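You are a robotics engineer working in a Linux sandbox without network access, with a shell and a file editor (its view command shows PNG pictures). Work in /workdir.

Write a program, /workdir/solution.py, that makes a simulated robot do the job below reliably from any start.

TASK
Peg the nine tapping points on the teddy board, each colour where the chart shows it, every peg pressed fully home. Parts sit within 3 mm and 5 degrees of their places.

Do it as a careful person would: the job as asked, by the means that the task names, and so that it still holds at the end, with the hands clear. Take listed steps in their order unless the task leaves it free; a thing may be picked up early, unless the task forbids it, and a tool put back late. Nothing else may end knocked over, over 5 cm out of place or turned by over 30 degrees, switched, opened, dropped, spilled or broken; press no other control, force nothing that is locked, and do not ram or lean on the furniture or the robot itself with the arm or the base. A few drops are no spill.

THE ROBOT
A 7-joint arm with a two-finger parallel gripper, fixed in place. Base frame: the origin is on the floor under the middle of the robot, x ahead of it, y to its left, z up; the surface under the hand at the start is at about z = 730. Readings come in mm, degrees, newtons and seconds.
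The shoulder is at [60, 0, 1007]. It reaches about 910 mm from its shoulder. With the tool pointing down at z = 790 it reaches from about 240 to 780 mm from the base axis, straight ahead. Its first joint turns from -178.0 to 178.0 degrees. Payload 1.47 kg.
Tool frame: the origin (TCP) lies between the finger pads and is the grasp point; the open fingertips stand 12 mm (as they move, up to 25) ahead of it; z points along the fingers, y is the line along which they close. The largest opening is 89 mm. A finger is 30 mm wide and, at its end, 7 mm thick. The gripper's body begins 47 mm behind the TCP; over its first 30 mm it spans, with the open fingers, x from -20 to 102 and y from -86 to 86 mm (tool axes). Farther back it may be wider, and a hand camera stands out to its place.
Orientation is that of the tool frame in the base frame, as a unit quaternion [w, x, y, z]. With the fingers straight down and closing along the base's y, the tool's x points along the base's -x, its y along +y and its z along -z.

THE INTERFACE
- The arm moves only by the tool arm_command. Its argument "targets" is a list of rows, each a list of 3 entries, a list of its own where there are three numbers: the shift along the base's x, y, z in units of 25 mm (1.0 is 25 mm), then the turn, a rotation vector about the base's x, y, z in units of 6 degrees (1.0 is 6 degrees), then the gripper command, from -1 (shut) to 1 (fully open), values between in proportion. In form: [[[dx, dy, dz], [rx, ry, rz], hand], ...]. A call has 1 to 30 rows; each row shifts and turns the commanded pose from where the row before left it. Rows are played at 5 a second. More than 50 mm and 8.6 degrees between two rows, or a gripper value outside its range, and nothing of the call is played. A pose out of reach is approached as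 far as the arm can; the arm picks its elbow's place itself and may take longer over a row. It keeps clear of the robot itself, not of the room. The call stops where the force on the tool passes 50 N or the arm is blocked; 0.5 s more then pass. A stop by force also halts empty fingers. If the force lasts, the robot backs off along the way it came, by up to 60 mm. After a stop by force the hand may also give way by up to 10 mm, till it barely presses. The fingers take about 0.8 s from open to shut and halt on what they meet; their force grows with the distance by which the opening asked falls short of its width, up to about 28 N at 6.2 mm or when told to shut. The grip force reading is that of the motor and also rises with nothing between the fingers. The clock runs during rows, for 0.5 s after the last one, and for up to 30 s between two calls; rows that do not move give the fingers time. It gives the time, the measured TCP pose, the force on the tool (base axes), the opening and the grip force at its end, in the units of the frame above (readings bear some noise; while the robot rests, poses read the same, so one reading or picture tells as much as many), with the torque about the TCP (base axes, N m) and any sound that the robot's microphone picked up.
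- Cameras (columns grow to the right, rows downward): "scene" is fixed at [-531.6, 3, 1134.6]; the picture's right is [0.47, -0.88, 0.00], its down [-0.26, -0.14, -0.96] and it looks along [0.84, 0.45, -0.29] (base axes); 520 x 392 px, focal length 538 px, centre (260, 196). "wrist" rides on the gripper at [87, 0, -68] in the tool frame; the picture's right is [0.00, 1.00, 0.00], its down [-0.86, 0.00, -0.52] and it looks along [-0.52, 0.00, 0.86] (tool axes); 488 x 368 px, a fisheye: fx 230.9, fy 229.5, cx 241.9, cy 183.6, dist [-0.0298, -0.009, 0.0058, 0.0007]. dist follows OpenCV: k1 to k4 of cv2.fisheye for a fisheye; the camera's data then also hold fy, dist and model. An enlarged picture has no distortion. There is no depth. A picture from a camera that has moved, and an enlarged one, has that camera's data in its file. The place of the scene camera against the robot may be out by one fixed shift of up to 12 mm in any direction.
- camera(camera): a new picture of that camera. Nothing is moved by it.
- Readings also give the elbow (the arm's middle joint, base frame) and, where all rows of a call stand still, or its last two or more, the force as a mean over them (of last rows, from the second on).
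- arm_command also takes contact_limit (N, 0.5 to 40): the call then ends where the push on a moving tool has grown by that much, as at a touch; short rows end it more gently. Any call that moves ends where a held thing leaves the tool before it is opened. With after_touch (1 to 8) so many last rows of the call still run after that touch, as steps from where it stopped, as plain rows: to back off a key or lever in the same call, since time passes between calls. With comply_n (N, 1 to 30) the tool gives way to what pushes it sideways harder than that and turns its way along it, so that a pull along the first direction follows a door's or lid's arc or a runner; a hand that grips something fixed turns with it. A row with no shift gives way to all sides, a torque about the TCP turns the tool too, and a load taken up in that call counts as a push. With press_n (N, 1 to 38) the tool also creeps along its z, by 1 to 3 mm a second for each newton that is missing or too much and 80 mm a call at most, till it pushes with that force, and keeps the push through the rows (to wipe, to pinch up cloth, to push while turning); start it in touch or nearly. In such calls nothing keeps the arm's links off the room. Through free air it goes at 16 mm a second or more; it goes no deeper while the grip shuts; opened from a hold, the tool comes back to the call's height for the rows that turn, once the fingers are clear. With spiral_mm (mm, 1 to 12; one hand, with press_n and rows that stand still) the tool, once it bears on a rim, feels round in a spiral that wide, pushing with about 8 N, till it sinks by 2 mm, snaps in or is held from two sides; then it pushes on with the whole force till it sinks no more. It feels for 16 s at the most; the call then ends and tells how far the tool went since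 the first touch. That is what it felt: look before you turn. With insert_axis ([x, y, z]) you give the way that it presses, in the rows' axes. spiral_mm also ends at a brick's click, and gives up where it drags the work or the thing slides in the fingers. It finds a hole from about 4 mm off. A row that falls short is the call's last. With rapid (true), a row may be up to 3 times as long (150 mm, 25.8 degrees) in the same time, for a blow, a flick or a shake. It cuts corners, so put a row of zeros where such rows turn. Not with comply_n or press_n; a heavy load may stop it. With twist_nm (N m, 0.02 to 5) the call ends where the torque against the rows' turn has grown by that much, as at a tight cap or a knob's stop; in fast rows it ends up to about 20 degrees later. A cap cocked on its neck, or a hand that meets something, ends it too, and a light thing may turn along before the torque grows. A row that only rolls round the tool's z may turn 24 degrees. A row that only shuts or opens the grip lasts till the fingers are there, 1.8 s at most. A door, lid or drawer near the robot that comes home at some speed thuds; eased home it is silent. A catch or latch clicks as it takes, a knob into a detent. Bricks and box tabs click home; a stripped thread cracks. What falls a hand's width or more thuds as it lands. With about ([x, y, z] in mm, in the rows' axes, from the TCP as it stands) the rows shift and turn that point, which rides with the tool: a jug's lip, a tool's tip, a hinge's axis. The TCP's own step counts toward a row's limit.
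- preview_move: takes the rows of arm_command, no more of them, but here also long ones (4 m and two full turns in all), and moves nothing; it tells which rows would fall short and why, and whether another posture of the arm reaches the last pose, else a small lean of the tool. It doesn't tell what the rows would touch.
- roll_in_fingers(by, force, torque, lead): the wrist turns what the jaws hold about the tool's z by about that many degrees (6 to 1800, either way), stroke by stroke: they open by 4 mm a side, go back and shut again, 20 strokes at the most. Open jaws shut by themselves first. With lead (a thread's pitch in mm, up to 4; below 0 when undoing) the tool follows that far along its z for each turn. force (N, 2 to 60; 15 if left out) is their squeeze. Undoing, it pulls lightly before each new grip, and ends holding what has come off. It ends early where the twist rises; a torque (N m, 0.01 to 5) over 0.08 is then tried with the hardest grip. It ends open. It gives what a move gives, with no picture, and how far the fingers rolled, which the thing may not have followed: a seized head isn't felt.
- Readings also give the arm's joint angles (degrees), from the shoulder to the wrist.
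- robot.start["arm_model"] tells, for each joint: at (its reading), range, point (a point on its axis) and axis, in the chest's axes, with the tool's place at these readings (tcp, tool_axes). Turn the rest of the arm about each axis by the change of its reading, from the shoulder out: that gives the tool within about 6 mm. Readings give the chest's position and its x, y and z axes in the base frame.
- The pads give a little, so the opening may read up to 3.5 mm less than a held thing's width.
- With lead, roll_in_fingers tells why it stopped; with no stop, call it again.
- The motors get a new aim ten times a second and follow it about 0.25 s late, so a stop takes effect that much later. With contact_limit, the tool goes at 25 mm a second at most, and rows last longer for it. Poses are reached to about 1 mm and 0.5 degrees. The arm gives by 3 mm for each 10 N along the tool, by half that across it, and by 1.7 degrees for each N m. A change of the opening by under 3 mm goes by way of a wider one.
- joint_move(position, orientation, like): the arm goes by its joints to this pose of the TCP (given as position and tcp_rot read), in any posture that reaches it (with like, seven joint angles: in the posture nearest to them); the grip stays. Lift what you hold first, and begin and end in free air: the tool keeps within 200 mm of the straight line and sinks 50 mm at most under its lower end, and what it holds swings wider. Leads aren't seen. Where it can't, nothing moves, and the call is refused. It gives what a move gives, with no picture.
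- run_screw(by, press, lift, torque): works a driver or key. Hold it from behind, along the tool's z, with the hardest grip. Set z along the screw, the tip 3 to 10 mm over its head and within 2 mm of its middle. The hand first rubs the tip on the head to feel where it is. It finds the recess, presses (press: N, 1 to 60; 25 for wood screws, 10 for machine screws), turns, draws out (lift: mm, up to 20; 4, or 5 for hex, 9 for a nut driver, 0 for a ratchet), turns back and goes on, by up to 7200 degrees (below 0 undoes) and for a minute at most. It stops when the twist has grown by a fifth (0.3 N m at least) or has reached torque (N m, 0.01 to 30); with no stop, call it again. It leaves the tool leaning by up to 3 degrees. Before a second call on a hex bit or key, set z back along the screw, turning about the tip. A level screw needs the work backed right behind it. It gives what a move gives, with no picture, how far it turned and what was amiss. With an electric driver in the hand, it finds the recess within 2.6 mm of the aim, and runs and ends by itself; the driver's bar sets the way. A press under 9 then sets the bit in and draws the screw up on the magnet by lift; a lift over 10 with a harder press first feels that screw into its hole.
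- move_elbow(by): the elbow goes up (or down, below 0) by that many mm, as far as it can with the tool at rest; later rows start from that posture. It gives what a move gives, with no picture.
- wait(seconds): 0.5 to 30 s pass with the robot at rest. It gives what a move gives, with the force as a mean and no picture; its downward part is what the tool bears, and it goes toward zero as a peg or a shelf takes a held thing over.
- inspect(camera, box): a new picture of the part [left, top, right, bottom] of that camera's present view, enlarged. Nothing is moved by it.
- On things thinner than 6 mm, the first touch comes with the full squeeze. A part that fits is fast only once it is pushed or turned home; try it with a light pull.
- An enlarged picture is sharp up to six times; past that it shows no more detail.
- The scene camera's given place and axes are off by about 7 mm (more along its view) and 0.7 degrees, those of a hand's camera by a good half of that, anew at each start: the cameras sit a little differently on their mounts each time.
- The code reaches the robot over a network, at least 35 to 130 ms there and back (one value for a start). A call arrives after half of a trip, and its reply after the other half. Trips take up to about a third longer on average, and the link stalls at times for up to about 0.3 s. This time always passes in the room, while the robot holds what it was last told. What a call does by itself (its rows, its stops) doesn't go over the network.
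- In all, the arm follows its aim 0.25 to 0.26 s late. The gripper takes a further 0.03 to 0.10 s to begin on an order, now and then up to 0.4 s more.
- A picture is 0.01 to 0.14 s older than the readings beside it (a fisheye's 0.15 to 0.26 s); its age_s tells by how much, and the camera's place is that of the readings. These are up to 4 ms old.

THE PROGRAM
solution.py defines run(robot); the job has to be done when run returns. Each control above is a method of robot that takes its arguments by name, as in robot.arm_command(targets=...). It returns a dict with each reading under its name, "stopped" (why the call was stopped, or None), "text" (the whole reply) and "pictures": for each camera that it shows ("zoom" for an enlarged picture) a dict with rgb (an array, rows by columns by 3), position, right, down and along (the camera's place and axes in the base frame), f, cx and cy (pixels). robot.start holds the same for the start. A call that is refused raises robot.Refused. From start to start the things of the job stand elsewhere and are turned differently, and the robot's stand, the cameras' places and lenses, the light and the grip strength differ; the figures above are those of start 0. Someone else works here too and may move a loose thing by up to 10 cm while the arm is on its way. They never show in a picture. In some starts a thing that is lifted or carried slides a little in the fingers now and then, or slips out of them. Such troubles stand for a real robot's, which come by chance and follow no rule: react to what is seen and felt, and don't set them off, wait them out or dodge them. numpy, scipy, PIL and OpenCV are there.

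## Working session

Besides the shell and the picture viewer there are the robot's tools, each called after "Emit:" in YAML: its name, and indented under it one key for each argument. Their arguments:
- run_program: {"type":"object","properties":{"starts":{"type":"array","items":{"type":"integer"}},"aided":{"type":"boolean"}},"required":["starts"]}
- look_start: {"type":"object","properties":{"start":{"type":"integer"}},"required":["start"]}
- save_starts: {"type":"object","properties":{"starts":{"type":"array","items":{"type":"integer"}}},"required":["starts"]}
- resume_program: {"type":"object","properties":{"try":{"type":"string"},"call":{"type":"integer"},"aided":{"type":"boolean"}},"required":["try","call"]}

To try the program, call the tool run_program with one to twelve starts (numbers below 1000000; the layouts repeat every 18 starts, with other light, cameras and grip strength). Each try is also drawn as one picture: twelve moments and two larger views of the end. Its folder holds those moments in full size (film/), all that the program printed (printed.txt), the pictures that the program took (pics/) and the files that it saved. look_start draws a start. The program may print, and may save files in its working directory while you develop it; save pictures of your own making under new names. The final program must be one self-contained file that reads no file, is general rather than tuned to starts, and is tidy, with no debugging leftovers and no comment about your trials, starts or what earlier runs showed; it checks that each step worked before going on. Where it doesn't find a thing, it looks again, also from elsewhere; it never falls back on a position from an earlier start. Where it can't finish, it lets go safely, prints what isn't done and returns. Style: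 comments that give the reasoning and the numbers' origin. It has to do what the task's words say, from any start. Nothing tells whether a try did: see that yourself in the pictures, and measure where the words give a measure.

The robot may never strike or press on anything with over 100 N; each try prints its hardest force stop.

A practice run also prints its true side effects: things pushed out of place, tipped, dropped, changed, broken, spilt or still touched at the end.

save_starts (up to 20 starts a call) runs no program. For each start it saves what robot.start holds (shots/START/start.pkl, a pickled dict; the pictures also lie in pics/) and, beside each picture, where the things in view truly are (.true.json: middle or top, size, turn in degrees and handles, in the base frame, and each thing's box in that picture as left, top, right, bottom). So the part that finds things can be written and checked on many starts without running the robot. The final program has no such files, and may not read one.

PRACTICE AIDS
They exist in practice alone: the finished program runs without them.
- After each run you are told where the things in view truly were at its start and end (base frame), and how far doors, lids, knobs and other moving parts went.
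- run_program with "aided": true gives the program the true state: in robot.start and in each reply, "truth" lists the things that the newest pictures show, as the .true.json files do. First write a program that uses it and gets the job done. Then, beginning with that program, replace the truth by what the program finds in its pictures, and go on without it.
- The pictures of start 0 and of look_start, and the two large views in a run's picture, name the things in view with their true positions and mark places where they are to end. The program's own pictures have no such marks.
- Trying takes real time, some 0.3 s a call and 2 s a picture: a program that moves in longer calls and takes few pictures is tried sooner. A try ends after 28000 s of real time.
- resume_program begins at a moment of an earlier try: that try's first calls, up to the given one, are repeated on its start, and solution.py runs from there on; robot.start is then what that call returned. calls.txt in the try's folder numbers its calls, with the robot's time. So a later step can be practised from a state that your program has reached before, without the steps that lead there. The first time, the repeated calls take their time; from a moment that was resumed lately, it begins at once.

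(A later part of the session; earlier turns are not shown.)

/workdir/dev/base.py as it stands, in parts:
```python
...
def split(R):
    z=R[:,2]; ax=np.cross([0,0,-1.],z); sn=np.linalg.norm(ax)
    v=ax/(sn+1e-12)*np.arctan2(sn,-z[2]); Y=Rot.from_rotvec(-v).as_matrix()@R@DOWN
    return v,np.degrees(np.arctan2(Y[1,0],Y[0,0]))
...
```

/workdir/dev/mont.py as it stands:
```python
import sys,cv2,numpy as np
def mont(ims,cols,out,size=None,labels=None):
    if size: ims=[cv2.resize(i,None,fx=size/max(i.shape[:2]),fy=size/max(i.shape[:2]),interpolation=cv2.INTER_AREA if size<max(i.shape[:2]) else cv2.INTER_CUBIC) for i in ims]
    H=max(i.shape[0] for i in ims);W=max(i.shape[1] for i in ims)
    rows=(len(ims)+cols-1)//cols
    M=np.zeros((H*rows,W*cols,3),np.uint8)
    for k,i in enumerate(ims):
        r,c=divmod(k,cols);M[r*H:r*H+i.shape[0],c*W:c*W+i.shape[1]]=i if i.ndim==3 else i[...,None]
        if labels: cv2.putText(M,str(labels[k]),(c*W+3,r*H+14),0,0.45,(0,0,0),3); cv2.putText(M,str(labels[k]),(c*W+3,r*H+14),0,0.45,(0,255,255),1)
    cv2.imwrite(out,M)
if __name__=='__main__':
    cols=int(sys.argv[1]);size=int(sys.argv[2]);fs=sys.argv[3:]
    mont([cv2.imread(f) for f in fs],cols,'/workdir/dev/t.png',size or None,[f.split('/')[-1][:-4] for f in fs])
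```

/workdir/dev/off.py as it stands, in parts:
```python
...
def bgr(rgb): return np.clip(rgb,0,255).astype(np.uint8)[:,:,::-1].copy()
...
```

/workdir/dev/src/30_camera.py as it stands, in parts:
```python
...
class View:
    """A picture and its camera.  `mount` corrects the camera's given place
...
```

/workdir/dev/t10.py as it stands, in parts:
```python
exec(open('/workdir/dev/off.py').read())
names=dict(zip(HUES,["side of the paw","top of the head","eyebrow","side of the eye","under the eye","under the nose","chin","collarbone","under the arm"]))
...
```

```bash
cd /workdir; grep -v '^   #.*inspect' runs/010_start4/log.txt | cut -c1-210 | sed -n '40,260p'
```

```text
peg_in red cpu 21
locate red cpu 21
   #37 t79 9 [174.8, -203.9, -106.3]  -> [435.1, 40.0, 874.4] F [0.68, -0.49, -0.06] gap 25.8  
   #39 t83 17 [38.8, -93.6, -41.7]  -> [475.1, -53.0, 831.8] F [-0.46, 0.05, -0.23] gap 25.8  
  ~ possible_pegs ('red', [(0.34, [233.3, -53.2, -1.9], 0)])
= locate ('red', [233.3, -53.2, -1.9], 'err [-0.2, 0.6, -0.1] tilt 0.6/0')
  ~ plan ('red', 0.1, True)
grasp red cpu 21
   #41 t87 12 [-67.4, 72.7, -13.0]  -> [408.2, 20.7, 818.5] F [-0.07, 0.06, 0.02] gap 25.8  
  ~ fit red 3 0.36 [-0.1, 0.0, -0.2] 0.6
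  ~ fit red 1 0.4 [-0.2, -0.4, -0.4] 0.9
   #43 t88 3 [-0.5, -1.1, -20.9]  -> [406.1, 20.1, 798.3] F [0.5, -0.5, 0.0] gap 25.8  
   #44 t90 2 [1.3, -0.4, -0.5]  -> [408.7, 19.1, 797.4] F [-0.1, -0.2, 0.3] gap 25.8  
   #45 t90 2 [-0.8, 0.4, 0.2]  -> [408.6, 19.6, 797.5] F [-0.8, -0.6, -0.7] gap 25.8  
   #46 t92 2 [-0.7, 0.0, 0.1]  -> [408.5, 19.6, 797.4] F [-0.3, 0.3, -0.7] gap 25.8  
   #47 t94 9 [-0.7, -0.0, -23.8] {'contact_limit': 4} -> [406.5, 19.5, 773.7] F [-0.7, -0.5, 0.3] gap 25.8  
   #48 t95 2 [1.0, 0.1, -0.1]  -> [407.8, 19.4, 773.5] F [-0.2, 0.9, -0.5] gap 25.8  
   #49 t96 3 [0.0, 0.0, 0.0]  -> [407.7, 19.4, 773.5] F [0.03, -0.11, 0.15] gap 17.7  
= grasp ('red', [0.2, -0.0, 18.9], 8.2, 'lean 7', [6.7, 3.2, -1.5, 150.2, -10.9, 31.2, -43.6])
lift  cpu 21
   #50 t98 6 [0.0, 0.0, 14.0] {'contact_limit': 10} -> [407.7, 19.6, 786.8] F [0.2, -0.2, -0.2] gap 17.7  
   #51 t100 4 [0.0, 0.0, 45.8]  -> [407.5, 19.4, 834.1] F [-0.3, -0.4, -0.4] gap 17.7  
carry red cpu 21
   #52 t102 10 [3.5, 320.6, -1.5]  -> [410.3, 341.4, 831.7] F [0.37, 0.61, 0.1] gap 17.7  
  ~ fit_held (0.29, [0.1, -0.5, 0.0], 2.1)
= carry ('red', [0.3, -0.5, 18.9], 6.1, 'err [-0.2, 0.6, -0.0] tilt 1.3/0')
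insert red cpu 22
   #54 t104 3 [0.7, -2.4, -27.1] {'contact_limit': 5} -> [411.0, 338.4, 804.3] F [-0.1, 0.1, 0.2] gap 17.7  
   #55 t105 2 [0.0, 0.5, 0.3]  -> [411.0, 338.4, 804.4] F [0.1, -0.3, 0.0] gap 17.7  
   #56 t106 2 [0.0, 0.5, 0.2]  -> [410.4, 339.1, 805.5] F [-0.2, -0.3, -0.2] gap 17.7  
   #57 t107 2 [0.5, -0.0, -0.7]  -> [411.8, 339.0, 804.3] F [-0.2, -0.3, -0.3] gap 17.7  
   #58 t110 8 [0.0, 0.0, -10.0] {'contact_limit': 4} -> [411.4, 339.3, 796.0] F [0.1, 0.7, 2.0] gap 17.7 stopped in row 8: the force on the tool changed by as much as was asked; the commanded pose now lies on t
press red cpu 22
   #59 t112 7 [0.0, 0.0, 0.0] {'press_n': 11} -> [411.5, 339.5, 786.5] F [-2.27, -2.28, 6.15] gap 17.7  heard: snap
let_go  cpu 22
   #60 t113 2 [0.0, 0.0, 1.4]  -> [411.4, 339.5, 786.5] F [-1.8, -1.5, 5.2] gap 17.7  
   #61 t115 3 [0.0, 0.0, 0.0]  -> [411.4, 339.5, 786.5] F [0.01, -0.23, 0.15] gap 24.8  
   #62 t116 5 [-0.0, 0.0, 18.0]  -> [411.5, 339.1, 801.4] F [-0.2, 0.1, 0.1] gap 24.8  
   #63 t117 2 [0.0, 0.0, 19.3]  -> [409.7, 339.7, 821.0] F [-0.2, -0.3, 0.3] gap 24.8  
  ~ plan ('orange', 0.0, True)
peg_in orange cpu 22
locate orange cpu 22
   #64 t120 6 [-110.8, 26.7, 24.3]  -> [302.9, 365.9, 845.7] F [-0.53, -0.02, 0.1] gap 24.8  
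   #66 t122 8 [-93.5, -11.0, -28.6]  -> [206.8, 355.4, 817.9] F [0.01, -0.46, 0.26] gap 24.8  
  ~ possible_pegs ('orange', [(0.33, [-155.9, -154.5, -1.8], 0)])
= locate ('orange', [-155.9, -154.5, -1.8], 'err [0.2, 0.7, 0.0] tilt 0.4/0')
  ~ plan ('orange', 0.0, True)
grasp orange cpu 22
   #68 t124 6 [98.5, 51.5, 1.1]  -> [306.2, 408.1, 818.6] F [0.25, -0.19, 0.23] gap 25.6  
  ~ fit orange 3 0.34 [-0.2, 0.1, 0.0] 1.1
  ~ fit orange 1 0.37 [-0.3, -0.3, -0.3] 1.5
   #70 t126 3 [-1.1, -1.1, -20.5]  -> [304.6, 405.4, 797.8] F [-0.4, 0.6, 0.1] gap 25.6  
   #71 t127 2 [0.4, 1.2, 0.2]  -> [305.7, 406.5, 798.1] F [1.1, -0.7, -0.7] gap 25.6  
   #72 t128 2 [-0.5, 0.4, -0.0]  -> [304.9, 407.4, 798.0] F [-0.8, -0.6, 0.6] gap 25.6  
   #73 t130 9 [0.2, -0.4, -23.9] {'contact_limit': 4} -> [304.4, 406.6, 773.8] F [0.3, 0.3, 0.5] gap 25.6  
   #74 t131 2 [0.6, 0.3, 0.2]  -> [305.1, 406.0, 773.7] F [-0.2, -0.7, -0.9] gap 25.6  
   #75 t132 2 [0.0, 0.8, 0.3]  -> [305.1, 407.4, 774.7] F [-0.9, 0.2, 0.6] gap 25.6  
   #76 t133 2 [0.0, -0.4, -0.5]  -> [304.6, 406.9, 773.9] F [-0.4, 0.0, 0.2] gap 25.6  
   #77 t135 3 [0.0, 0.0, 0.0]  -> [304.6, 406.9, 773.9] F [0.13, -0.12, -0.06] gap 18.1  
= grasp ('orange', [0.4, -0.0, 18.8], 1.1, 'lean 0', [23.2, 24.3, 35.6, 126.2, -23.5, 36.4, 29.9])
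lift  cpu 23
   #78 t137 6 [0.0, 0.0, 14.0] {'contact_limit': 10} -> [305.7, 407.2, 788.1] F [0.7, -0.5, 0.9] gap 18.1  
   #79 t138 4 [0.0, 0.0, 44.6]  -> [305.3, 406.9, 832.3] F [1.1, -0.1, -0.4] gap 18.1  
carry orange cpu 23
   #80 t141 12 [266.5, -156.0, 0.4]  -> [571.2, 251.1, 833.5] F [0.41, 0.16, -0.14] gap 18.1  
  ~ fit_held (0.21, [-0.5, -0.4, 0.4], 0.3)
= carry ('orange', [-0.1, -0.4, 19.2], 0.8, 'err [0.1, 0.5, -0.7] tilt 1.2/1')
insert orange cpu 23
   #82 t143 3 [0.8, -0.6, -28.5] {'contact_limit': 5} -> [571.2, 251.5, 804.4] F [-0.8, -1.1, 0.2] gap 18.1  
   #83 t144 2 [0.6, -0.8, 0.5]  -> [572.7, 250.0, 805.7] F [-0.2, 0.2, -0.2] gap 18.1  
   #84 t145 2 [-0.6, 0.4, -0.5]  -> [572.4, 250.4, 805.2] F [-0.3, -0.5, -0.4] gap 18.1  
   #85 t148 8 [0.0, 0.0, -10.0] {'contact_limit': 4} -> [572.7, 250.4, 796.3] F [-0.8, -1.8, 3.3] gap 18.1  
press orange cpu 23
   #86 t150 7 [0.0, 0.0, 0.0] {'press_n': 11} -> [572.5, 250.5, 787.1] F [-2.7, -1.78, 6.04] gap 18.1  heard: snap
let_go  cpu 23
   #87 t150 2 [0.0, 0.0, 1.4]  -> [572.4, 250.5, 787.1] F [-1.9, -0.2, 5.7] gap 18.1  
   #88 t152 3 [0.0, 0.0, 0.0]  -> [572.4, 250.5, 787.1] F [0.11, 0.08, -0.05] gap 24.8  
   #89 t154 5 [-0.0, 0.0, 18.0]  -> [573.1, 250.7, 802.5] F [-0.1, -0.8, 0.0] gap 24.8  
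   #90 t155 2 [0.0, 0.0, 18.7]  -> [573.0, 250.0, 820.5] F [0.2, 0.3, -0.2] gap 24.8  
  ~ plan ('yellow', 0.0, True)
peg_in yellow cpu 23
locate yellow cpu 23
   #91 t158 9 [29.1, -298.4, 24.7]  -> [600.5, -47.7, 845.7] F [-0.14, -0.08, -0.19] gap 24.8  
   #93 t160 7 [-73.0, -41.1, -39.5]  -> [527.7, -88.9, 805.6] F [-0.42, -0.24, 0.17] gap 24.8  
  ~ possible_pegs ('yellow', [(0.32, [259.2, 148.2, -2.1], 0)])
= locate ('yellow', [259.2, 148.2, -2.1], 'err [-0.9, 0.8, -0.3] tilt 0.2/0')
  ~ plan ('yellow', 0.0, True)
grasp yellow cpu 24
   #95 t162 6 [80.3, 80.8, 13.1]  -> [610.2, -9.0, 818.9] F [0.06, -0.1, -0.22] gap 25.7  
  ~ fit yellow 3 0.33 [0.1, 0.0, -0.3] 1.0
  ~ fit yellow 1 0.37 [0.3, 0.1, 0.1] 0.4
   #97 t164 3 [-2.1, 0.9, -21.5]  -> [607.5, -7.0, 797.5] F [-0.3, 1.2, -0.4] gap 25.7  
   #98 t165 2 [0.5, -0.9, -0.1]  -> [608.3, -8.1, 797.6] F [-0.2, 1.0, 0.9] gap 25.7  
   #99 t167 10 [-0.1, -0.0, -24.2] {'contact_limit': 4} -> [607.6, -7.3, 773.8] F [0.0, -0.3, 0.4] gap 25.7  
   #100 t168 2 [0.4, -0.7, -0.3]  -> [608.2, -7.9, 773.9] F [0.0, -0.7, 0.5] gap 25.7  
   #101 t169 2 [-0.0, -0.2, -0.4]  -> [608.4, -8.2, 774.0] F [-0.7, 0.1, -1.2] gap 25.7  
   #102 t170 2 [-0.2, 0.1, -0.5]  -> [607.6, -8.7, 772.9] F [0.1, -0.4, 0.6] gap 25.7  
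   #103 t172 3 [0.0, 0.0, 0.0]  -> [607.6, -8.7, 772.9] F [-0.02, -0.12, 0.06] gap 17.5  
= grasp ('yellow', [0.8, -0.0, 18.5], 0.9, 'lean 0', [-17.5, 31.6, 17.9, 109.8, -14.8, 40.6, -37.6])
lift  cpu 24
   #104 t174 6 [0.0, 0.0, 14.0] {'contact_limit': 10} -> [608.0, -9.9, 785.9] F [0.8, -0.1, -1.0] gap 17.5  
   #105 t175 4 [0.0, 0.0, 46.4]  -> [607.4, -7.9, 832.8] F [-0.7, -0.1, -0.2] gap 17.5  
carry yellow cpu 24
   #106 t177 9 [-64.6, 283.8, -0.5]  -> [544.2, 275.9, 833.4] F [-0.12, 0.38, 0.05] gap 17.5  
  ~ fit_held (0.21, [-0.2, -0.9, 2.5], 10.0)
= carry ('yellow', [0.6, -0.9, 21.0], 10.9, 'err [-0.2, 1.0, -0.5] tilt 10.9/0')
insert yellow cpu 24
   #108 t180 3 [1.5, 1.6, -26.8] {'contact_limit': 5} -> [545.1, 277.0, 805.0] F [1.1, 0.0, 0.0] gap 17.5  
   #109 t181 2 [0.5, 0.4, 1.3]  -> [547.1, 277.6, 806.8] F [-0.1, -0.2, -0.5] gap 17.5  
   #110 t182 2 [-1.1, -0.1, -0.2]  -> [544.7, 277.1, 806.7] F [1.0, -0.1, 0.3] gap 17.5  
   #111 t183 2 [0.8, 0.3, -0.1]  -> [546.1, 277.0, 806.6] F [-0.1, 0.2, 0.4] gap 17.5  
   #112 t185 8 [0.0, 0.0, -10.0] {'contact_limit': 4} -> [545.9, 277.0, 800.6] F [0.2, 0.8, 0.9] gap 17.5 stopped in row 8: the force on the tool changed by as much as was asked; the commanded pose now lies on 
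   #113 t189 3 [0.0, 0.0, 0.0] {'press_n': 5, 'spiral_mm': 5} -> [546.0, 277.7, 792.8] F [0.18, 1.19, 4.01] gap 17.5 stopped in row 3: it sank and bears again, or is held from two sides; the commanded pose is n
press yellow cpu 24
   #114 t191 7 [0.0, 0.0, 0.0] {'press_n': 11} -> [546.1, 278.0, 790.2] F [-3.63, -2.11, 8.79] gap 17.5  
   #115 t193 7 [0.0, 0.0, 0.0] {'press_n': 18} -> [546.5, 278.1, 786.4] F [-6.14, -3.61, 15.63] gap 17.5  heard: snap
let_go  cpu 24
   #116 t194 2 [0.0, 0.0, 4.2]  -> [546.4, 278.0, 786.3] F [-0.9, -0.8, 9.9] gap 17.5  
   #117 t196 3 [0.0, 0.0, 0.0]  -> [546.4, 278.0, 786.3] F [0.12, 0.24, -0.15] gap 24.6  
   #118 t198 5 [0.0, -0.0, 18.0]  -> [545.4, 278.4, 799.0] F [0.0, 0.9, 0.1] gap 24.6  
   #119 t199 2 [0.0, 0.0, 19.5]  -> [545.0, 278.2, 818.1] F [0.1, -0.8, 0.5] gap 24.6  
  ~ plan ('green', 0.0, True)
peg_in green cpu 24
locate green cpu 24
   #120 t200 5 [18.3, 104.4, 33.7]  -> [564.1, 382.6, 852.0] F [0.13, 0.26, 0.12] gap 24.6  
   #122 t203 8 [-75.2, 4.0, -23.4]  -> [489.9, 387.7, 828.7] F [0.02, 0.25, -0.12] gap 24.6  
  ~ possible_pegs ('green', [(0.27, [-171.5, 110.0, 4.6], 0)])
= locate ('green', [-171.5, 110.0, 4.6], 'err [-0.2, 0.5, 0.5] tilt 0.4/0')
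  ~ plan ('green', 0.0, True)
grasp green cpu 25
   #124 t206 7 [79.9, 34.5, -3.2]  -> [569.5, 421.6, 827.3] F [-0.16, 0.13, 0.07] gap 25.5  
  ~ fit green 3 0.28 [-0.2, 0.0, -0.4] 0.7
  ~ fit green 1 0.32 [-0.1, -0.0, -0.2] 0.5
   #126 t207 3 [0.1, 0.7, -23.2]  -> [568.9, 421.9, 803.9] F [0.2, -0.4, -0.3] gap 25.5  
   #127 t208 2 [0.6, 0.3, 0.1]  -> [570.0, 421.9, 803.3] F [-0.5, -0.5, 0.0] gap 25.5  
   #128 t209 2 [-0.3, 0.3, 0.6]  -> [569.4, 422.6, 804.7] F [-0.5, 0.3, -0.2] gap 25.5  
   #129 t210 2 [0.2, -0.3, -0.5]  -> [569.7, 421.1, 803.3] F [0.7, 0.0, 0.0] gap 25.5  
   #130 t212 9 [-0.2, 1.2, -23.2] {'contact_limit': 4} -> [569.9, 423.4, 780.4] F [0.3, -0.1, 0.7] gap 25.5  
   #131 t213 2 [-0.3, -0.8, -0.3]  -> [569.9, 423.5, 780.5] F [0.2, 0.0, 0.3] gap 25.5  
   #132 t214 2 [-0.3, -0.9, -0.3]  -> [569.6, 421.7, 779.6] F [-1.2, -0.3, -0.1] gap 25.5  
   #133 t216 2 [-0.0, 0.5, 0.4]  -> [569.3, 422.8, 780.7] F [-0.5, 0.5, -1.0] gap 25.5  
   #134 t217 3 [0.0, 0.0, 0.0]  -> [569.3, 422.7, 780.7] F [0.07, -0.18, 0.03] gap 18.0  
= grasp ('green', [-0.1, 0.0, 19.6], 0.7, 'lean 0', [27.1, 51.5, 18.7, 74.2, -17.2, 56.7, 7.7])
lift  cpu 25
   #135 t219 6 [0.0, 0.0, 14.0] {'contact_limit': 10} -> [569.5, 422.5, 794.7] F [0.3, -0.6, 1.0] gap 18.0  
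   #136 t220 3 [0.0, 0.0, 38.8]  -> [568.7, 421.6, 834.1] F [0.4, -0.2, -0.9] gap 18.0  
carry green cpu 25
   #137 t223 12 [-46.9, -227.7, -0.6]  -> [521.6, 195.5, 831.6] F [-0.04, -0.1, 0.04] gap 18.0  
  ~ fit_held (0.14, [-0.7, -0.4, 1.4], 22.5)
= carry ('green', [-0.8, -0.4, 21.0], 23.2, 'err [0.8, 1.1, -0.8] tilt 23.2/1')
insert green cpu 25
   #139 t225 4 [6.8, 4.6, -26.8] {'contact_limit': 5} -> [529.5, 200.1, 804.3] F [-0.1, 1.0, 1.2] gap 18.0  
   #140 t226 2 [-0.9, -0.0, 0.4]  -> [528.2, 200.1, 804.8] F [-0.1, 0.5, 0.1] gap 18.0  
   #141 t229 8 [0.0, 0.0, -10.0] {'contact_limit': 4} -> [529.1, 199.2, 798.8] F [-0.2, 0.6, 1.2] gap 18.0 stopped in row 8: the force on the tool changed by as much as was asked; the commanded pose now lies on
   #142 t246 3 [0.0, 0.0, 0.0] {'press_n': 5, 'spiral_mm': 5} -> [523.7, 197.0, 793.8] F [0.49, 0.21, 4.72] gap 17.5  the tool went since the first touch: [-5.3, -2.1, -5.0]
   #143 t248 7 [0.0, 0.0, -6.6] {'contact_limit': 6} -> [525.3, 200.0, 790.1] F [3.7, -0.2, 10.1] gap 17.5  
   #144 t249 2 [0.6, -0.0, 0.0]  -> [524.9, 200.2, 789.8] F [2.9, -0.1, 8.8] gap 17.5  
   #145 t250 2 [0.4, -0.0, 0.0]  -> [524.8, 200.0, 789.6] F [2.0, -0.5, 9.6] gap 17.5  
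let_go  cpu 25
   #146 t251 2 [0.0, 0.0, 2.4]  -> [524.2, 199.7, 789.3] F [2.6, 1.2, 4.8] gap 17.5  
   #147 t253 3 [0.0, 0.0, 0.0]  -> [524.0, 199.5, 789.3] F [0.02, 0.2, 0.11] gap 24.3  
   #148 t254 5 [0.0, -0.0, 18.0]  -> [522.2, 199.9, 804.8] F [0.4, 0.5, -0.5] gap 24.3  
   #149 t255 2 [0.0, 0.0, 16.5]  -> [522.5, 199.9, 821.7] F [-0.4, 0.0, 0.0] gap 24.3  
  ~ plan ('blue', 0.3, True)
peg_in blue cpu 25
locate blue cpu 25
   #150 t257 6 [-78.3, 133.8, 48.3]  -> [441.8, 334.9, 870.4] F [-0.53, 0.61, 0.03] gap 24.3  
   #152 t261 15 [-15.8, 1.0, -15.9]  -> [427.2, 334.7, 853.6] F [-0.06, 0.32, -0.38] gap 24.3  
  ~ possible_pegs ('blue', [(0.3, [-134.9, -21.0, -2.0], 0)])
= locate ('blue', [-134.9, -21.0, -2.0], 'err [-0.3, 0.8, -0.2] tilt 0.4/0')
  ~ plan ('blue', 0.6, True)
grasp blue cpu 26
   #154 t264 6 [12.1, 45.4, -33.8]  -> [440.1, 380.7, 820.5] F [0.16, 0.24, 0.01] gap 25.6  
  ~ fit blue 3 0.3 [-0.1, 0.0, -0.1] 0.1
  ~ fit blue 1 0.31 [-0.2, -0.2, -0.1] 2.1
   #156 t265 3 [-1.0, -0.6, -21.8]  -> [438.3, 380.1, 798.0] F [0.1, -0.3, -0.2] gap 25.6  
   #157 t266 2 [0.7, -0.0, 0.6]  -> [439.4, 380.5, 798.0] F [-1.4, 0.5, -0.7] gap 25.6  
   #158 t267 2 [-0.2, -0.3, 0.6]  -> [440.2, 379.8, 799.2] F [-0.2, -0.3, 0.2] gap 25.6  
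   #159 t268 2 [-0.9, 0.2, -0.4]  -> [438.2, 379.5, 797.8] F [-0.7, 1.2, 0.4] gap 25.6  
   #160 t271 9 [0.8, 0.6, -23.1] {'contact_limit': 4} -> [440.2, 380.7, 775.6] F [-0.6, -0.1, 0.2] gap 25.6  
   #161 t272 2 [-1.0, -0.5, -0.7]  -> [438.8, 380.0, 774.4] F [0.4, 0.2, 1.0] gap 25.6  
   #162 t273 3 [0.0, 0.0, 0.0]  -> [438.8, 380.0, 774.3] F [0.28, -0.02, 0.08] gap 17.7  
= grasp ('blue', [3.1, 0.0, 20.1], -7.6, 'lean 8', [15.4, 29.9, 28.7, 117.7, -14.5, 31.6, -40.3])
lift  cpu 26
   #163 t275 6 [0.0, 0.0, 14.0] {'contact_limit': 10} -> [438.6, 380.1, 788.7] F [-0.7, -0.1, 0.1] gap 17.7  
   #164 t277 4 [0.0, 0.0, 44.7]  -> [438.9, 379.8, 833.6] F [-0.3, -0.4, 0.0] gap 17.7  
carry blue cpu 26
   #165 t278 5 [59.9, -97.5, -0.2]  -> [498.3, 283.7, 833.5] F [0.42, -0.29, 0.24] gap 17.7  
  ~ fit_held (0.3, [-0.3, -0.3, 0.7], 5.6)
= carry ('blue', [2.8, -0.3, 20.9], -2.0, 'err [0.1, 0.8, -0.8] tilt 5.3/1')
insert blue cpu 26
   #167 t280 3 [0.8, 0.8, -26.9] {'contact_limit': 5} -> [499.4, 284.8, 805.3] F [-1.0, -0.1, -0.2] gap 17.7  
   #168 t281 2 [-0.3, -0.2, 1.0]  -> [499.4, 284.4, 806.7] F [0.6, 0.9, 0.2] gap 17.7  
   #169 t284 8 [0.0, 0.0, -10.0] {'contact_limit': 4} -> [499.0, 283.9, 800.8] F [-0.6, 0.6, 1.0] gap 17.7 stopped in row 8: the force on the tool changed by as much as was asked; the commanded pose now lies on
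   #170 t287 3 [0.0, 0.0, 0.0] {'press_n': 5, 'spiral_mm': 5} -> [499.2, 285.2, 793.0] F [-0.06, 0.64, 3.08] gap 17.7 stopped in row 3: it sank and bears again, or is held from two sides; the commanded pose is 
press blue cpu 26
   #171 t289 7 [0.0, 0.0, 0.0] {'press_n': 11} -> [499.3, 285.0, 788.0] F [-3.08, -1.92, 8.35] gap 17.7  heard: snap
let_go  cpu 26
   #172 t290 2 [0.0, 0.0, 2.1]  -> [499.2, 285.0, 788.0] F [-2.8, -1.0, 6.7] gap 17.7  
   #173 t292 3 [0.0, 0.0, 0.0]  -> [499.2, 285.0, 788.0] F [0.07, -0.28, 0.11] gap 25.2  
   #174 t293 5 [0.0, 0.0, 18.0]  -> [500.1, 284.2, 802.0] F [1.2, -0.9, -0.5] gap 25.2  
   #175 t294 2 [0.0, 0.0, 17.8]  -> [499.0, 284.9, 819.7] F [0.1, 0.1, 0.6] gap 25.2  
  ~ plan ('purple', 0.0, True)
peg_in purple cpu 27
locate purple cpu 27
   #176 t299 18 [82.9, -326.1, 7.4]  -> [581.6, -42.0, 827.4] F [0.55, -0.2, 0.24] gap 25.2  
   #178 t302 12 [-28.2, 33.3, 33.8]  -> [554.5, -7.1, 861.9] F [0.04, -0.15, 0.07] gap 25.2  
  ~ possible_pegs ('purple', [(0.28, [228.9, 99.0, -1.8], 0)])
= locate ('purple', [228.9, 99.0, -1.8], 'err [-0.1, 1.1, 0.0] tilt 0.4/0')
  ~ plan ('purple', 0.0, True)
grasp purple cpu 27
   #180 t304 4 [3.9, 29.1, -42.9]  -> [558.8, 22.5, 817.7] F [-0.04, 0.38, 0.18] gap 25.5  
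  ~ fit purple 3 0.29 [-0.0, -0.0, -0.0] 0.3
  ~ fit purple 1 0.32 [0.1, -0.4, -0.5] 0.3
   #182 t305 2 [-0.3, -0.5, -19.7]  -> [559.1, 21.9, 798.1] F [0.2, -0.5, -0.7] gap 25.5  
   #183 t306 2 [-0.4, 0.1, -0.1]  -> [558.4, 21.2, 799.3] F [0.4, -0.3, 0.5] gap 25.5  
   #184 t307 2 [0.1, 0.6, -1.0]  -> [558.3, 21.5, 797.9] F [0.6, -0.3, 0.0] gap 25.5  
   #185 t308 2 [0.2, 0.4, 0.1]  -> [559.0, 21.6, 798.2] F [-0.1, 0.4, 0.4] gap 25.5  
   #186 t311 10 [-0.3, 0.4, -24.2] {'contact_limit': 4} -> [558.5, 21.6, 774.7] F [-0.7, 0.2, -1.4] gap 25.5  
   #187 t312 2 [0.2, 0.3, -0.6]  -> [558.4, 21.6, 773.8] F [-0.2, 0.9, -0.2] gap 25.5  
   #188 t313 2 [0.3, 0.3, 0.2]  -> [558.4, 23.2, 773.5] F [0.1, 0.4, 1.1] gap 25.5  
```

```bash
cd /workdir; grep -E '^(=|  ~ fit_held|TROUBLE|peg_in|recover)|spiral|press_n|left' runs/010_start9/log.txt | cut -c1-230 | sed -n '1,110p'
```

```text
= locate ('purple', [247.7, -122.7, -2.1], 'err [-0.3, -0.1, -0.3] tilt 0.3/0')
= locate ('pink', [232.8, 36.2, -1.6], 'err [-0.2, -0.3, 0.2] tilt 0.9/0')
= prepare ([350.1, 459.5, 756.8], -0.0, [-2.8, -0.6, -0.0, -0.0, 0.1, -0.2], 6, {'red': 'err [0.0, -0.1, -0.5] tilt 1.4/0', 'orange': 'err [-0.6, -0.2, 0.4] tilt 3.3/0', 'yellow': 'err [0.2, -0.8, -0.1] tilt 0.4/0', 'green': 'err 
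peg_in red cpu 24
= locate ('red', [106.0, 177.7, -1.3], 'err [0.1, -0.8, 0.5] tilt 0.1/0')
= grasp ('red', [-6.2, -0.0, 19.6], -14.5, 'lean 15', [34.8, 70.8, 45.8, 55.9, -46.1, 54.1, -1.0])
   #57 t100 12 [-194.5, -228.1, 0.5]  -> [271.1, 422.0, 835.2] F [1.0, 0.2, 0.3] gap 0.0 stopped in row 11: the held thing left the tool; the commanded pose is now the measured one 
TROUBLE in carry stopped on the way: stopped in row 11: the held thing left the tool; the commanded pose is now the measured one
TROUBLE in peg_in stopped on the way: stopped in row 11: the held thing left the tool; the commanded pose is now the measured one
recover red cpu 24
peg_in orange cpu 24
= locate ('orange', [-223.0, 65.4, -1.5], 'err [-0.8, -0.0, 0.2] tilt 0.5/0')
= grasp ('orange', [0.0, 0.0, 19.5], 0.5, 'lean 0', [30.1, 47.9, 60.0, 110.8, -52.8, 54.4, -21.2])
  ~ fit_held (0.19, [0.7, -0.5, 0.2], 0.9)
= carry ('orange', [0.7, -0.5, 19.6], -0.4, 'err [-0.9, 0.2, 0.6] tilt 0.4/1')
   #80 t133 7 [0.0, 0.0, 0.0] {'press_n': 11} -> [350.2, 572.2, 787.7] F [-0.36, -2.69, 5.89] gap 17.5  heard: snap
peg_in yellow cpu 26
= locate ('yellow', [252.1, -47.2, -1.9], 'err [0.2, -0.7, -0.1] tilt 0.1/0')
= grasp ('yellow', [0.3, -0.0, 17.6], 0.5, 'lean 0', [21.1, 59.2, 27.7, 64.4, -26.4, 62.2, 40.3])
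  ~ fit_held (0.17, [-0.3, 0.4, 0.9], 0.0)
= carry ('yellow', [-0.0, 0.4, 18.5], 0.5, 'err [-0.9, -0.9, -1.1] tilt 0.5/0')
   #109 t176 7 [0.0, 0.0, 0.0] {'press_n': 11} -> [325.4, 543.3, 785.8] F [-2.19, -1.59, 5.78] gap 17.6  heard: snap
peg_in green cpu 27
= locate ('green', [-230.5, -7.6, -1.6], 'err [-0.4, -1.1, 0.2] tilt 0.3/0')
= grasp ('green', [1.1, 0.0, 18.9], 0.2, 'lean 0', [45.2, 21.5, 36.6, 130.5, -22.4, 34.5, 114.4])
  ~ fit_held (0.08, [-1.2, 0.6, 0.6], 0.4)
= carry ('green', [-0.1, 0.6, 19.5], -0.1, 'err [-0.5, 0.1, -1.6] tilt 0.3/1')
   #137 t224 3 [0.0, 0.0, 0.0] {'press_n': 5, 'spiral_mm': 5} -> [406.3, 521.0, 789.4] F [-0.32, -0.89, 4.35] gap 17.7 stopped in row 3: it sank and bears again, or is held from two sides; the commanded pose is now the measured on
   #138 t226 7 [0.0, 0.0, 0.0] {'press_n': 11} -> [406.3, 521.5, 785.7] F [-2.61, -3.8, 8.57] gap 17.7  heard: snap
peg_in blue cpu 28
= locate ('blue', [-145.1, -166.3, -1.9], 'err [-0.0, -0.7, -0.1] tilt 0.5/0')
= grasp ('blue', [0.3, -0.0, 18.7], 8.1, 'lean 7', [41.2, 0.4, 20.2, 153.9, 10.8, 30.7, 40.0])
  ~ fit_held (0.25, [-1.1, 0.7, 0.9], 1.6)
= carry ('blue', [-0.9, 0.7, 19.6], 6.5, 'err [-1.5, -1.0, -1.4] tilt 1.0/0')
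   #164 t267 3 [0.0, 0.0, 0.0] {'press_n': 5, 'spiral_mm': 5} -> [315.1, 499.6, 790.8] F [-0.83, -1.09, 3.06] gap 17.6 stopped in row 3: it sank and bears again, or is held from two sides; the commanded pose is now the measured on
   #165 t269 7 [0.0, 0.0, 0.0] {'press_n': 11} -> [315.2, 499.7, 789.9] F [-1.74, -4.58, 10.25] gap 17.6  
   #166 t272 7 [0.0, 0.0, 0.0] {'press_n': 18} -> [316.3, 500.0, 789.6] F [-2.58, -7.78, 17.04] gap 17.6  
peg_in purple cpu 29
= locate ('purple', [248.1, -123.3, -1.9], 'err [0.2, -0.8, -0.2] tilt 0.0/0')
= grasp ('purple', [0.3, 0.0, 18.6], -0.2, 'lean 0', [29.2, 45.0, 3.6, 84.3, -3.0, 50.7, 49.6])
  ~ fit_held (0.15, [0.1, -0.3, 0.1], 1.0)
= carry ('purple', [0.4, -0.3, 18.8], 0.8, 'err [-0.1, -0.3, -0.4] tilt 0.7/0')
   #190 t306 7 [0.0, 0.0, 0.0] {'press_n': 11} -> [350.4, 484.6, 786.5] F [-0.2, 0.77, 6.11] gap 17.6  heard: snap
peg_in pink cpu 30
= locate ('pink', [233.1, 36.1, -2.2], 'err [0.2, -0.4, -0.4] tilt 0.1/0')
= grasp ('pink', [-0.1, 0.0, 18.6], -7.1, 'lean 8', [35.9, 58.9, 13.1, 62.6, -14.2, 52.3, 8.7])
  ~ fit_held (0.08, [-7.4, 0.3, 1.1], 41.4)
= carry ('pink', [-7.5, 0.3, 19.8], -48.4, 'err [-6.0, -10.8, -0.5] tilt 40.7/0')
   #215 t343 7 [0.0, 0.0, 0.0] {'press_n': 11} -> [345.7, 440.3, 787.9] F [-1.84, -3.25, 8.09] gap 18.0  
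   #216 t345 7 [0.0, 0.0, 0.0] {'press_n': 18} -> [346.0, 440.1, 784.8] F [-3.9, -6.38, 15.67] gap 17.5  
peg_in white cpu 31
= locate ('white', [-215.2, -171.0, -2.2], 'err [-0.0, -0.3, -0.5] tilt 1.3/0')
= grasp ('white', [-0.8, -0.0, 19.0], 8.1, 'lean 6', [41.0, -4.9, 33.9, 158.9, 12.5, 30.6, 24.6])
  ~ fit_held (0.04, [-10.8, -0.7, -9.1], 2.8)
= carry ('white', [-11.6, -0.7, 9.9], 10.9, 'err [-7.3, -5.3, 10.2] tilt 3.5/1')
   #238 t391 3 [0.0, 0.0, 0.0] {'press_n': 5, 'spiral_mm': 5} -> [321.6, 425.7, 792.1] F [-0.33, -0.9, 4.33] gap 17.6 stopped in row 3: it sank and bears again, or is held from two sides; the commanded pose is now the measured one
TROUBLE in insert the stem did not find the hole
TROUBLE in peg_in the stem did not find the hole
recover white cpu 33
peg_in black cpu 33
= locate ('black', [-103.0, 177.8, -2.5], 'err [0.1, 0.3, -0.8] tilt 0.5/0')
= grasp ('black', [0.0, -0.0, 16.8], -0.2, 'lean 1', [57.8, 55.0, 24.6, 71.3, -23.1, 59.0, 20.2])
  ~ fit_held (0.26, [-0.7, 0.3, -0.3], 1.0)
= carry ('black', [-0.7, 0.3, 16.6], 0.8, 'err [0.3, -0.5, -0.3] tilt 1.0/1')
   #262 t429 7 [0.0, 0.0, 0.0] {'press_n': 11} -> [397.3, 386.0, 783.7] F [-1.7, -1.66, 5.51] gap 17.8  heard: snap
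peg_in red cpu 34
= locate ('red', [-54.7, 62.9, 8.2], 'err [-0.4, -0.1, -0.9] tilt 91.6/90')
= grasp ('red', [12.3, 0.0, 21.9], -82.1, 'lean 12', [32.5, 51.1, 45.8, 86.0, -32.5, 70.4, 72.3])
  ~ fit_held (0.27, [-0.5, 0.3, -0.0], 2.5)
= carry ('red', [11.8, 0.3, 21.9], -79.6, 'err [-0.3, -0.1, -0.5] tilt 87.0/88')
peg_in blue cpu 37
= locate ('blue', [-36.4, 38.7, 15.1], 'err [0.6, -0.8, -0.1] tilt 0.5/1')
= grasp ('blue', [-0.3, -0.0, 17.4], -1.5, 'lean 0', [24.6, 39.6, 44.1, 105.2, -36.0, 49.7, 86.2])
   #308 t496 7 [0.0, 0.0, 0.0] {'press_n': 11} -> [313.4, 498.9, 785.0] F [-1.81, -3.75, 8.67] gap 18.0  heard: snap
peg_in white cpu 38
= locate ('white', [-31.7, -38.5, 18.7], 'err [-0.0, -0.6, 0.5] tilt 6.0/6')
= grasp ('white', [-0.1, -0.0, 19.1], -1.0, 'lean 0', [22.8, 24.3, 36.6, 122.2, -22.7, 40.2, 104.8])
   #322 t517 7 [0.0, 0.0, 0.0] {'press_n': 11} -> [317.6, 420.0, 786.9] F [-2.85, -5.98, 7.81] gap 18.1  heard: snap
peg_in red cpu 39
= locate ('red', [55.8, -5.0, 8.7], 'err [0.0, -0.6, -1.5] tilt 81.8/90')
= grasp ('red', [-9.2, -0.0, 21.7], 20.0, 'lean 60', [-21.3, 90.2, 75.9, 95.6, -29.1, 57.9, -87.9])
  ~ fit_held (0.3, [-1.2, -0.4, 1.9], 9.6)
= carry ('red', [-10.4, -0.4, 23.7], 29.6, 'err [-0.3, -1.3, -0.9] tilt 7.0/7')
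peg_in red cpu 39
= locate ('red', [-87.8, -49.4, 17.1], 'err [-0.6, -0.0, -0.2] tilt 1.8/1')
= grasp ('red', [0.2, -0.0, 18.9], -3.0, 'lean 0', [7.7, 26.0, 56.3, 129.2, -34.1, 40.9, -17.2])
   #365 t583 7 [0.0, 0.0, 0.0] {'press_n': 11} -> [263.2, 408.8, 787.0] F [-1.26, -1.8, 7.61] gap 17.7  heard: snap
peg_in yellow cpu 41
= locate ('yellow', [-25.0, 83.1, 12.0], 'err [0.1, -0.3, 0.8] tilt 0.4/0')
= grasp ('yellow', [-0.3, 0.0, 17.3], -1.3, 'lean 0', [30.8, 47.5, 42.4, 92.0, -37.2, 55.4, -49.3])
   #389 t615 7 [0.0, 0.0, 0.0] {'press_n': 11} -> [325.1, 542.9, 785.4] F [-1.74, -5.22, 10.12] gap 17.9  
   #390 t617 7 [0.0, 0.0, 0.0] {'press_n': 18} -> [324.8, 543.4, 782.0] F [-2.34, -7.51, 15.73] gap 17.9  
peg_in pink cpu 41
= locate ('pink', [-2.6, -17.8, 10.4], 'err [-0.3, -0.2, 0.6] tilt 76.9/79')
= grasp ('pink', [-6.6, -0.0, 22.7], 55.7, 'lean 18', [20.9, 23.7, 32.4, 130.3, -8.9, 14.0, -0.5])
  ~ fit_held (0.22, [0.4, 0.2, 1.5], 7.2)
= carry ('pink', [-6.2, 0.2, 24.2], 48.5, 'err [-1.2, 1.2, -0.7] tilt 11.7/2')
peg_in black cpu 43
= locate ('black', [47.2, -71.3, 9.7], 'err [0.5, -0.7, 11.9] tilt 155.8/0')
= grasp ('black', [-6.3, 0.0, 24.0], 106.3, 'lean 51', [-94.9, -73.4, 130.7, 56.0, 13.1, 103.8, 132.0])
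  ~ fit_held (0.2, [1.7, 0.2, 2.7], 27.9)
= carry ('black', [-4.6, 0.2, 26.7], 134.2, 'err [7.8, -7.5, 5.3] tilt 119.2/66')
peg_in pink cpu 51
= locate ('pink', [-18.3, -77.8, 9.3], 'err [-0.5, -0.4, -0.1] tilt 88.8/90')
= grasp ('pink', [9.1, 0.0, 20.8], -45.9, 'lean 44', [-81.0, -35.9, 149.3, 111.1, -23.6, 61.1, -46.7])
  ~ fit_held (0.24, [1.8, 0.1, -0.4], 5.1)
= carry ('pink', [11.0, 0.1, 20.5], -40.7, 'err [1.9, -0.7, 1.0] tilt 4.3/1')
peg_in pink cpu 53
= locate ('pink', [17.1, 68.9, 26.1], 'err [0.4, -1.1, 0.8] tilt 4.3/0')
= grasp ('pink', [-0.1, 0.0, 19.1], -1.4, 'lean 4', [-85.0, -51.8, 132.3, 84.9, 36.7, 63.5, 69.2])
```

```bash
cd /workdir; cat dev/off.py; ls runs/010_start9 runs/010_start9/pics | head -30; python3 - <<'E'
import pickle
d=pickle.load(open('/workdir/runs/010_start9/log.pkl','rb'))
print(len(d['pics']))
p=d['pics'][30]
print(p['n'],{k:(v if k!='truth' else v[:3]) for k,v in p['reading'].items()})
E
```

```text
import sys,pickle,time,glob,json,re; sys.path.insert(0,'/workdir/dev')
for f in sorted(glob.glob('/workdir/dev/src/*.py')): exec(compile(open(f).read(),f,'exec'))
from mont import mont
np.set_printoptions(precision=2,suppress=True,linewidth=200)
def logs(pat='runs/00[89]*'):
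    for d in sorted(glob.glob('/workdir/'+pat),key=lambda d:int(d.split('start')[1])):
        D=pickle.load(open(d+'/log.pkl','rb')); yield int(d.split('start')[1]),D,{e['name']:e for e in D['log']}
def bgr(rgb): return np.clip(rgb,0,255).astype(np.uint8)[:,:,::-1].copy()
import os
cal=pickle.load(open('/workdir/dev/cal.pkl','rb'))
def white_of(L,m,tb):
    w=[]
    for i in range(3):
        v=View(L['board%d'%i]['pic'],m)
        ring=np.array([tb.at(*p)+7.6*turn(UP,np.arange(0,360,30))[:,:,0] for p in POINTS.values()])
        w.append(np.median(v.sample(v.pixels(ring)).reshape(-1,3),0))
    return np.mean(w,0)
def draw(v,peg,im=None,col=(0,255,255)):
    im=bgr(v.rgb) if im is None else im
    P,n,sh=outline(peg.head[None],peg.axis[None],v.eye)
    for p in v.pixels(P[0][sh[0]]): cv2.circle(im,(int(p[0]*16),int(p[1]*16)),24,col,-1,cv2.LINE_AA,4)
    return im
runs/010_start9:
calls.txt
film
film.png
log.pkl
log.txt
pics
printed.txt
solution.py

runs/010_start9/pics:
000_scene.json
000_scene.png
000_wrist.json
000_wrist.png
002_wrist.json
002_wrist.png
005_zoom.json
005_zoom.png
007_zoom.json
007_zoom.png
010_zoom.json
010_zoom.png
012_zoom.json
012_zoom.png
015_zoom.json
015_zoom.png
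017_zoom.json
017_zoom.png
020_zoom.json
409
90 {'stopped': None, 'text': '3.99 times; it has an f, cx and cy of its own', '3.99 times; it has an f, cx and cy of its own': '', 'truth': [{'name': 'teddy board', 'centre': [350.0, 460.0, 743.0], 'size': [220.0, 300.0, 27.0], 'yaw': 0.0, 'tilt': 0, 'foot_top_z': [730.0, 757.0]}, {'name': 'red peg', 'centre': [357.0, 522.0, 775.0], 'size': [18.0, 18.0, 36.0], 'yaw': 92.0, 'tilt': 0, 'foot_top_z': [757.0, 793.0]}, {'name': 'orange peg', 'centre': [350.0, 572.0, 761.0], 'size': [18.0, 18.0, 36.0], 'yaw': 10.0, 'tilt': 1, 'foot_top_z': [743.0, 779.0]}]}
```

```bash
cd /workdir; cat dev/mont.py; cat > dev/held.py <<'E'
exec(open('/workdir/dev/off.py').read())
def held_cases(pat):
    out=[]
    for d in sorted(glob.glob('/workdir/'+pat)):
        if not os.path.exists(d+'/log.txt'): continue
        D=pickle.load(open(d+'/log.pkl','rb')); L=open(d+'/log.txt').read().split('\n')
        P={p['n']:p for p in D['pics']}
        g=None; last=None
        for i,l in enumerate(L):
            if l.startswith('= grasp'):
                t=eval(l[8:]); g=t
            m=re.match(r'   #(\d+) t\d+ .*-> (\[.*?\]) F',l)
            if m: last=(int(m[1]),eval(m[2]))
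            if '~ fit_held' in l:
                n=int(re.match(r'   #(\d+)',L[i-1])[1]); p=P[n]
                pic=dict(p['pic']); pic['rgb']=cv2.imdecode(pic['rgb'],1)
                v=View(pic,D['mount'])
                T={t['name']:t for t in p['reading'].get('truth',[])}.get(g[0]+' peg')
                out.append(dict(d=d,n=n,view=v,colour=g[0],grasp=g,place=np.array(last[1]),truth=T,white=D['white'],line=l,pic=pic))
    return out
if __name__=='__main__':
    C=held_cases('runs/010*')
    print(len(C)); print({k:v for k,v in C[0]['pic'].items() if k!='rgb'},C[0]['pic']['rgb'].shape)
    ims=[]
    for c in C[:20]:
        im=cv2.resize(bgr(c['view'].rgb),(380,380)); cv2.putText(im,'%s %d'%(c['colour'],c['n']),(4,16),0,.6,(0,255,255),2); ims.append(im)
    cv2.imwrite('/workdir/dev/t.png',np.vstack([np.hstack(ims[i:i+5]) for i in range(0,20,5)]))
E
export OMP_NUM_THREADS=1; python3 dev/held.py
```

```text
import sys,cv2,numpy as np
def mont(ims,cols,out,size=None,labels=None):
    if size: ims=[cv2.resize(i,None,fx=size/max(i.shape[:2]),fy=size/max(i.shape[:2]),interpolation=cv2.INTER_AREA if size<max(i.shape[:2]) else cv2.INTER_CUBIC) for i in ims]
    H=max(i.shape[0] for i in ims);W=max(i.shape[1] for i in ims)
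    rows=(len(ims)+cols-1)//cols
    M=np.zeros((H*rows,W*cols,3),np.uint8)
    for k,i in enumerate(ims):
        r,c=divmod(k,cols);M[r*H:r*H+i.shape[0],c*W:c*W+i.shape[1]]=i if i.ndim==3 else i[...,None]
        if labels: cv2.putText(M,str(labels[k]),(c*W+3,r*H+14),0,0.45,(0,0,0),3); cv2.putText(M,str(labels[k]),(c*W+3,r*H+14),0,0.45,(0,255,255),1)
    cv2.imwrite(out,M)
if __name__=='__main__':
    cols=int(sys.argv[1]);size=int(sys.argv[2]);fs=sys.argv[3:]
    mont([cv2.imread(f) for f in fs],cols,'/workdir/dev/t.png',size or None,[f.split('/')[-1][:-4] for f in fs])
54
{'position': array([457. , 423.9, 887.5]), 'right': array([ 0.87, -0.5 ,  0.01]), 'down': array([-0.4 , -0.68,  0.62]), 'along': array([-0.31, -0.54, -0.78]), 'f': 671.5, 'cx': 249.5, 'cy': 153.9, 'age_s': 0.176} (488, 488, 3)
```

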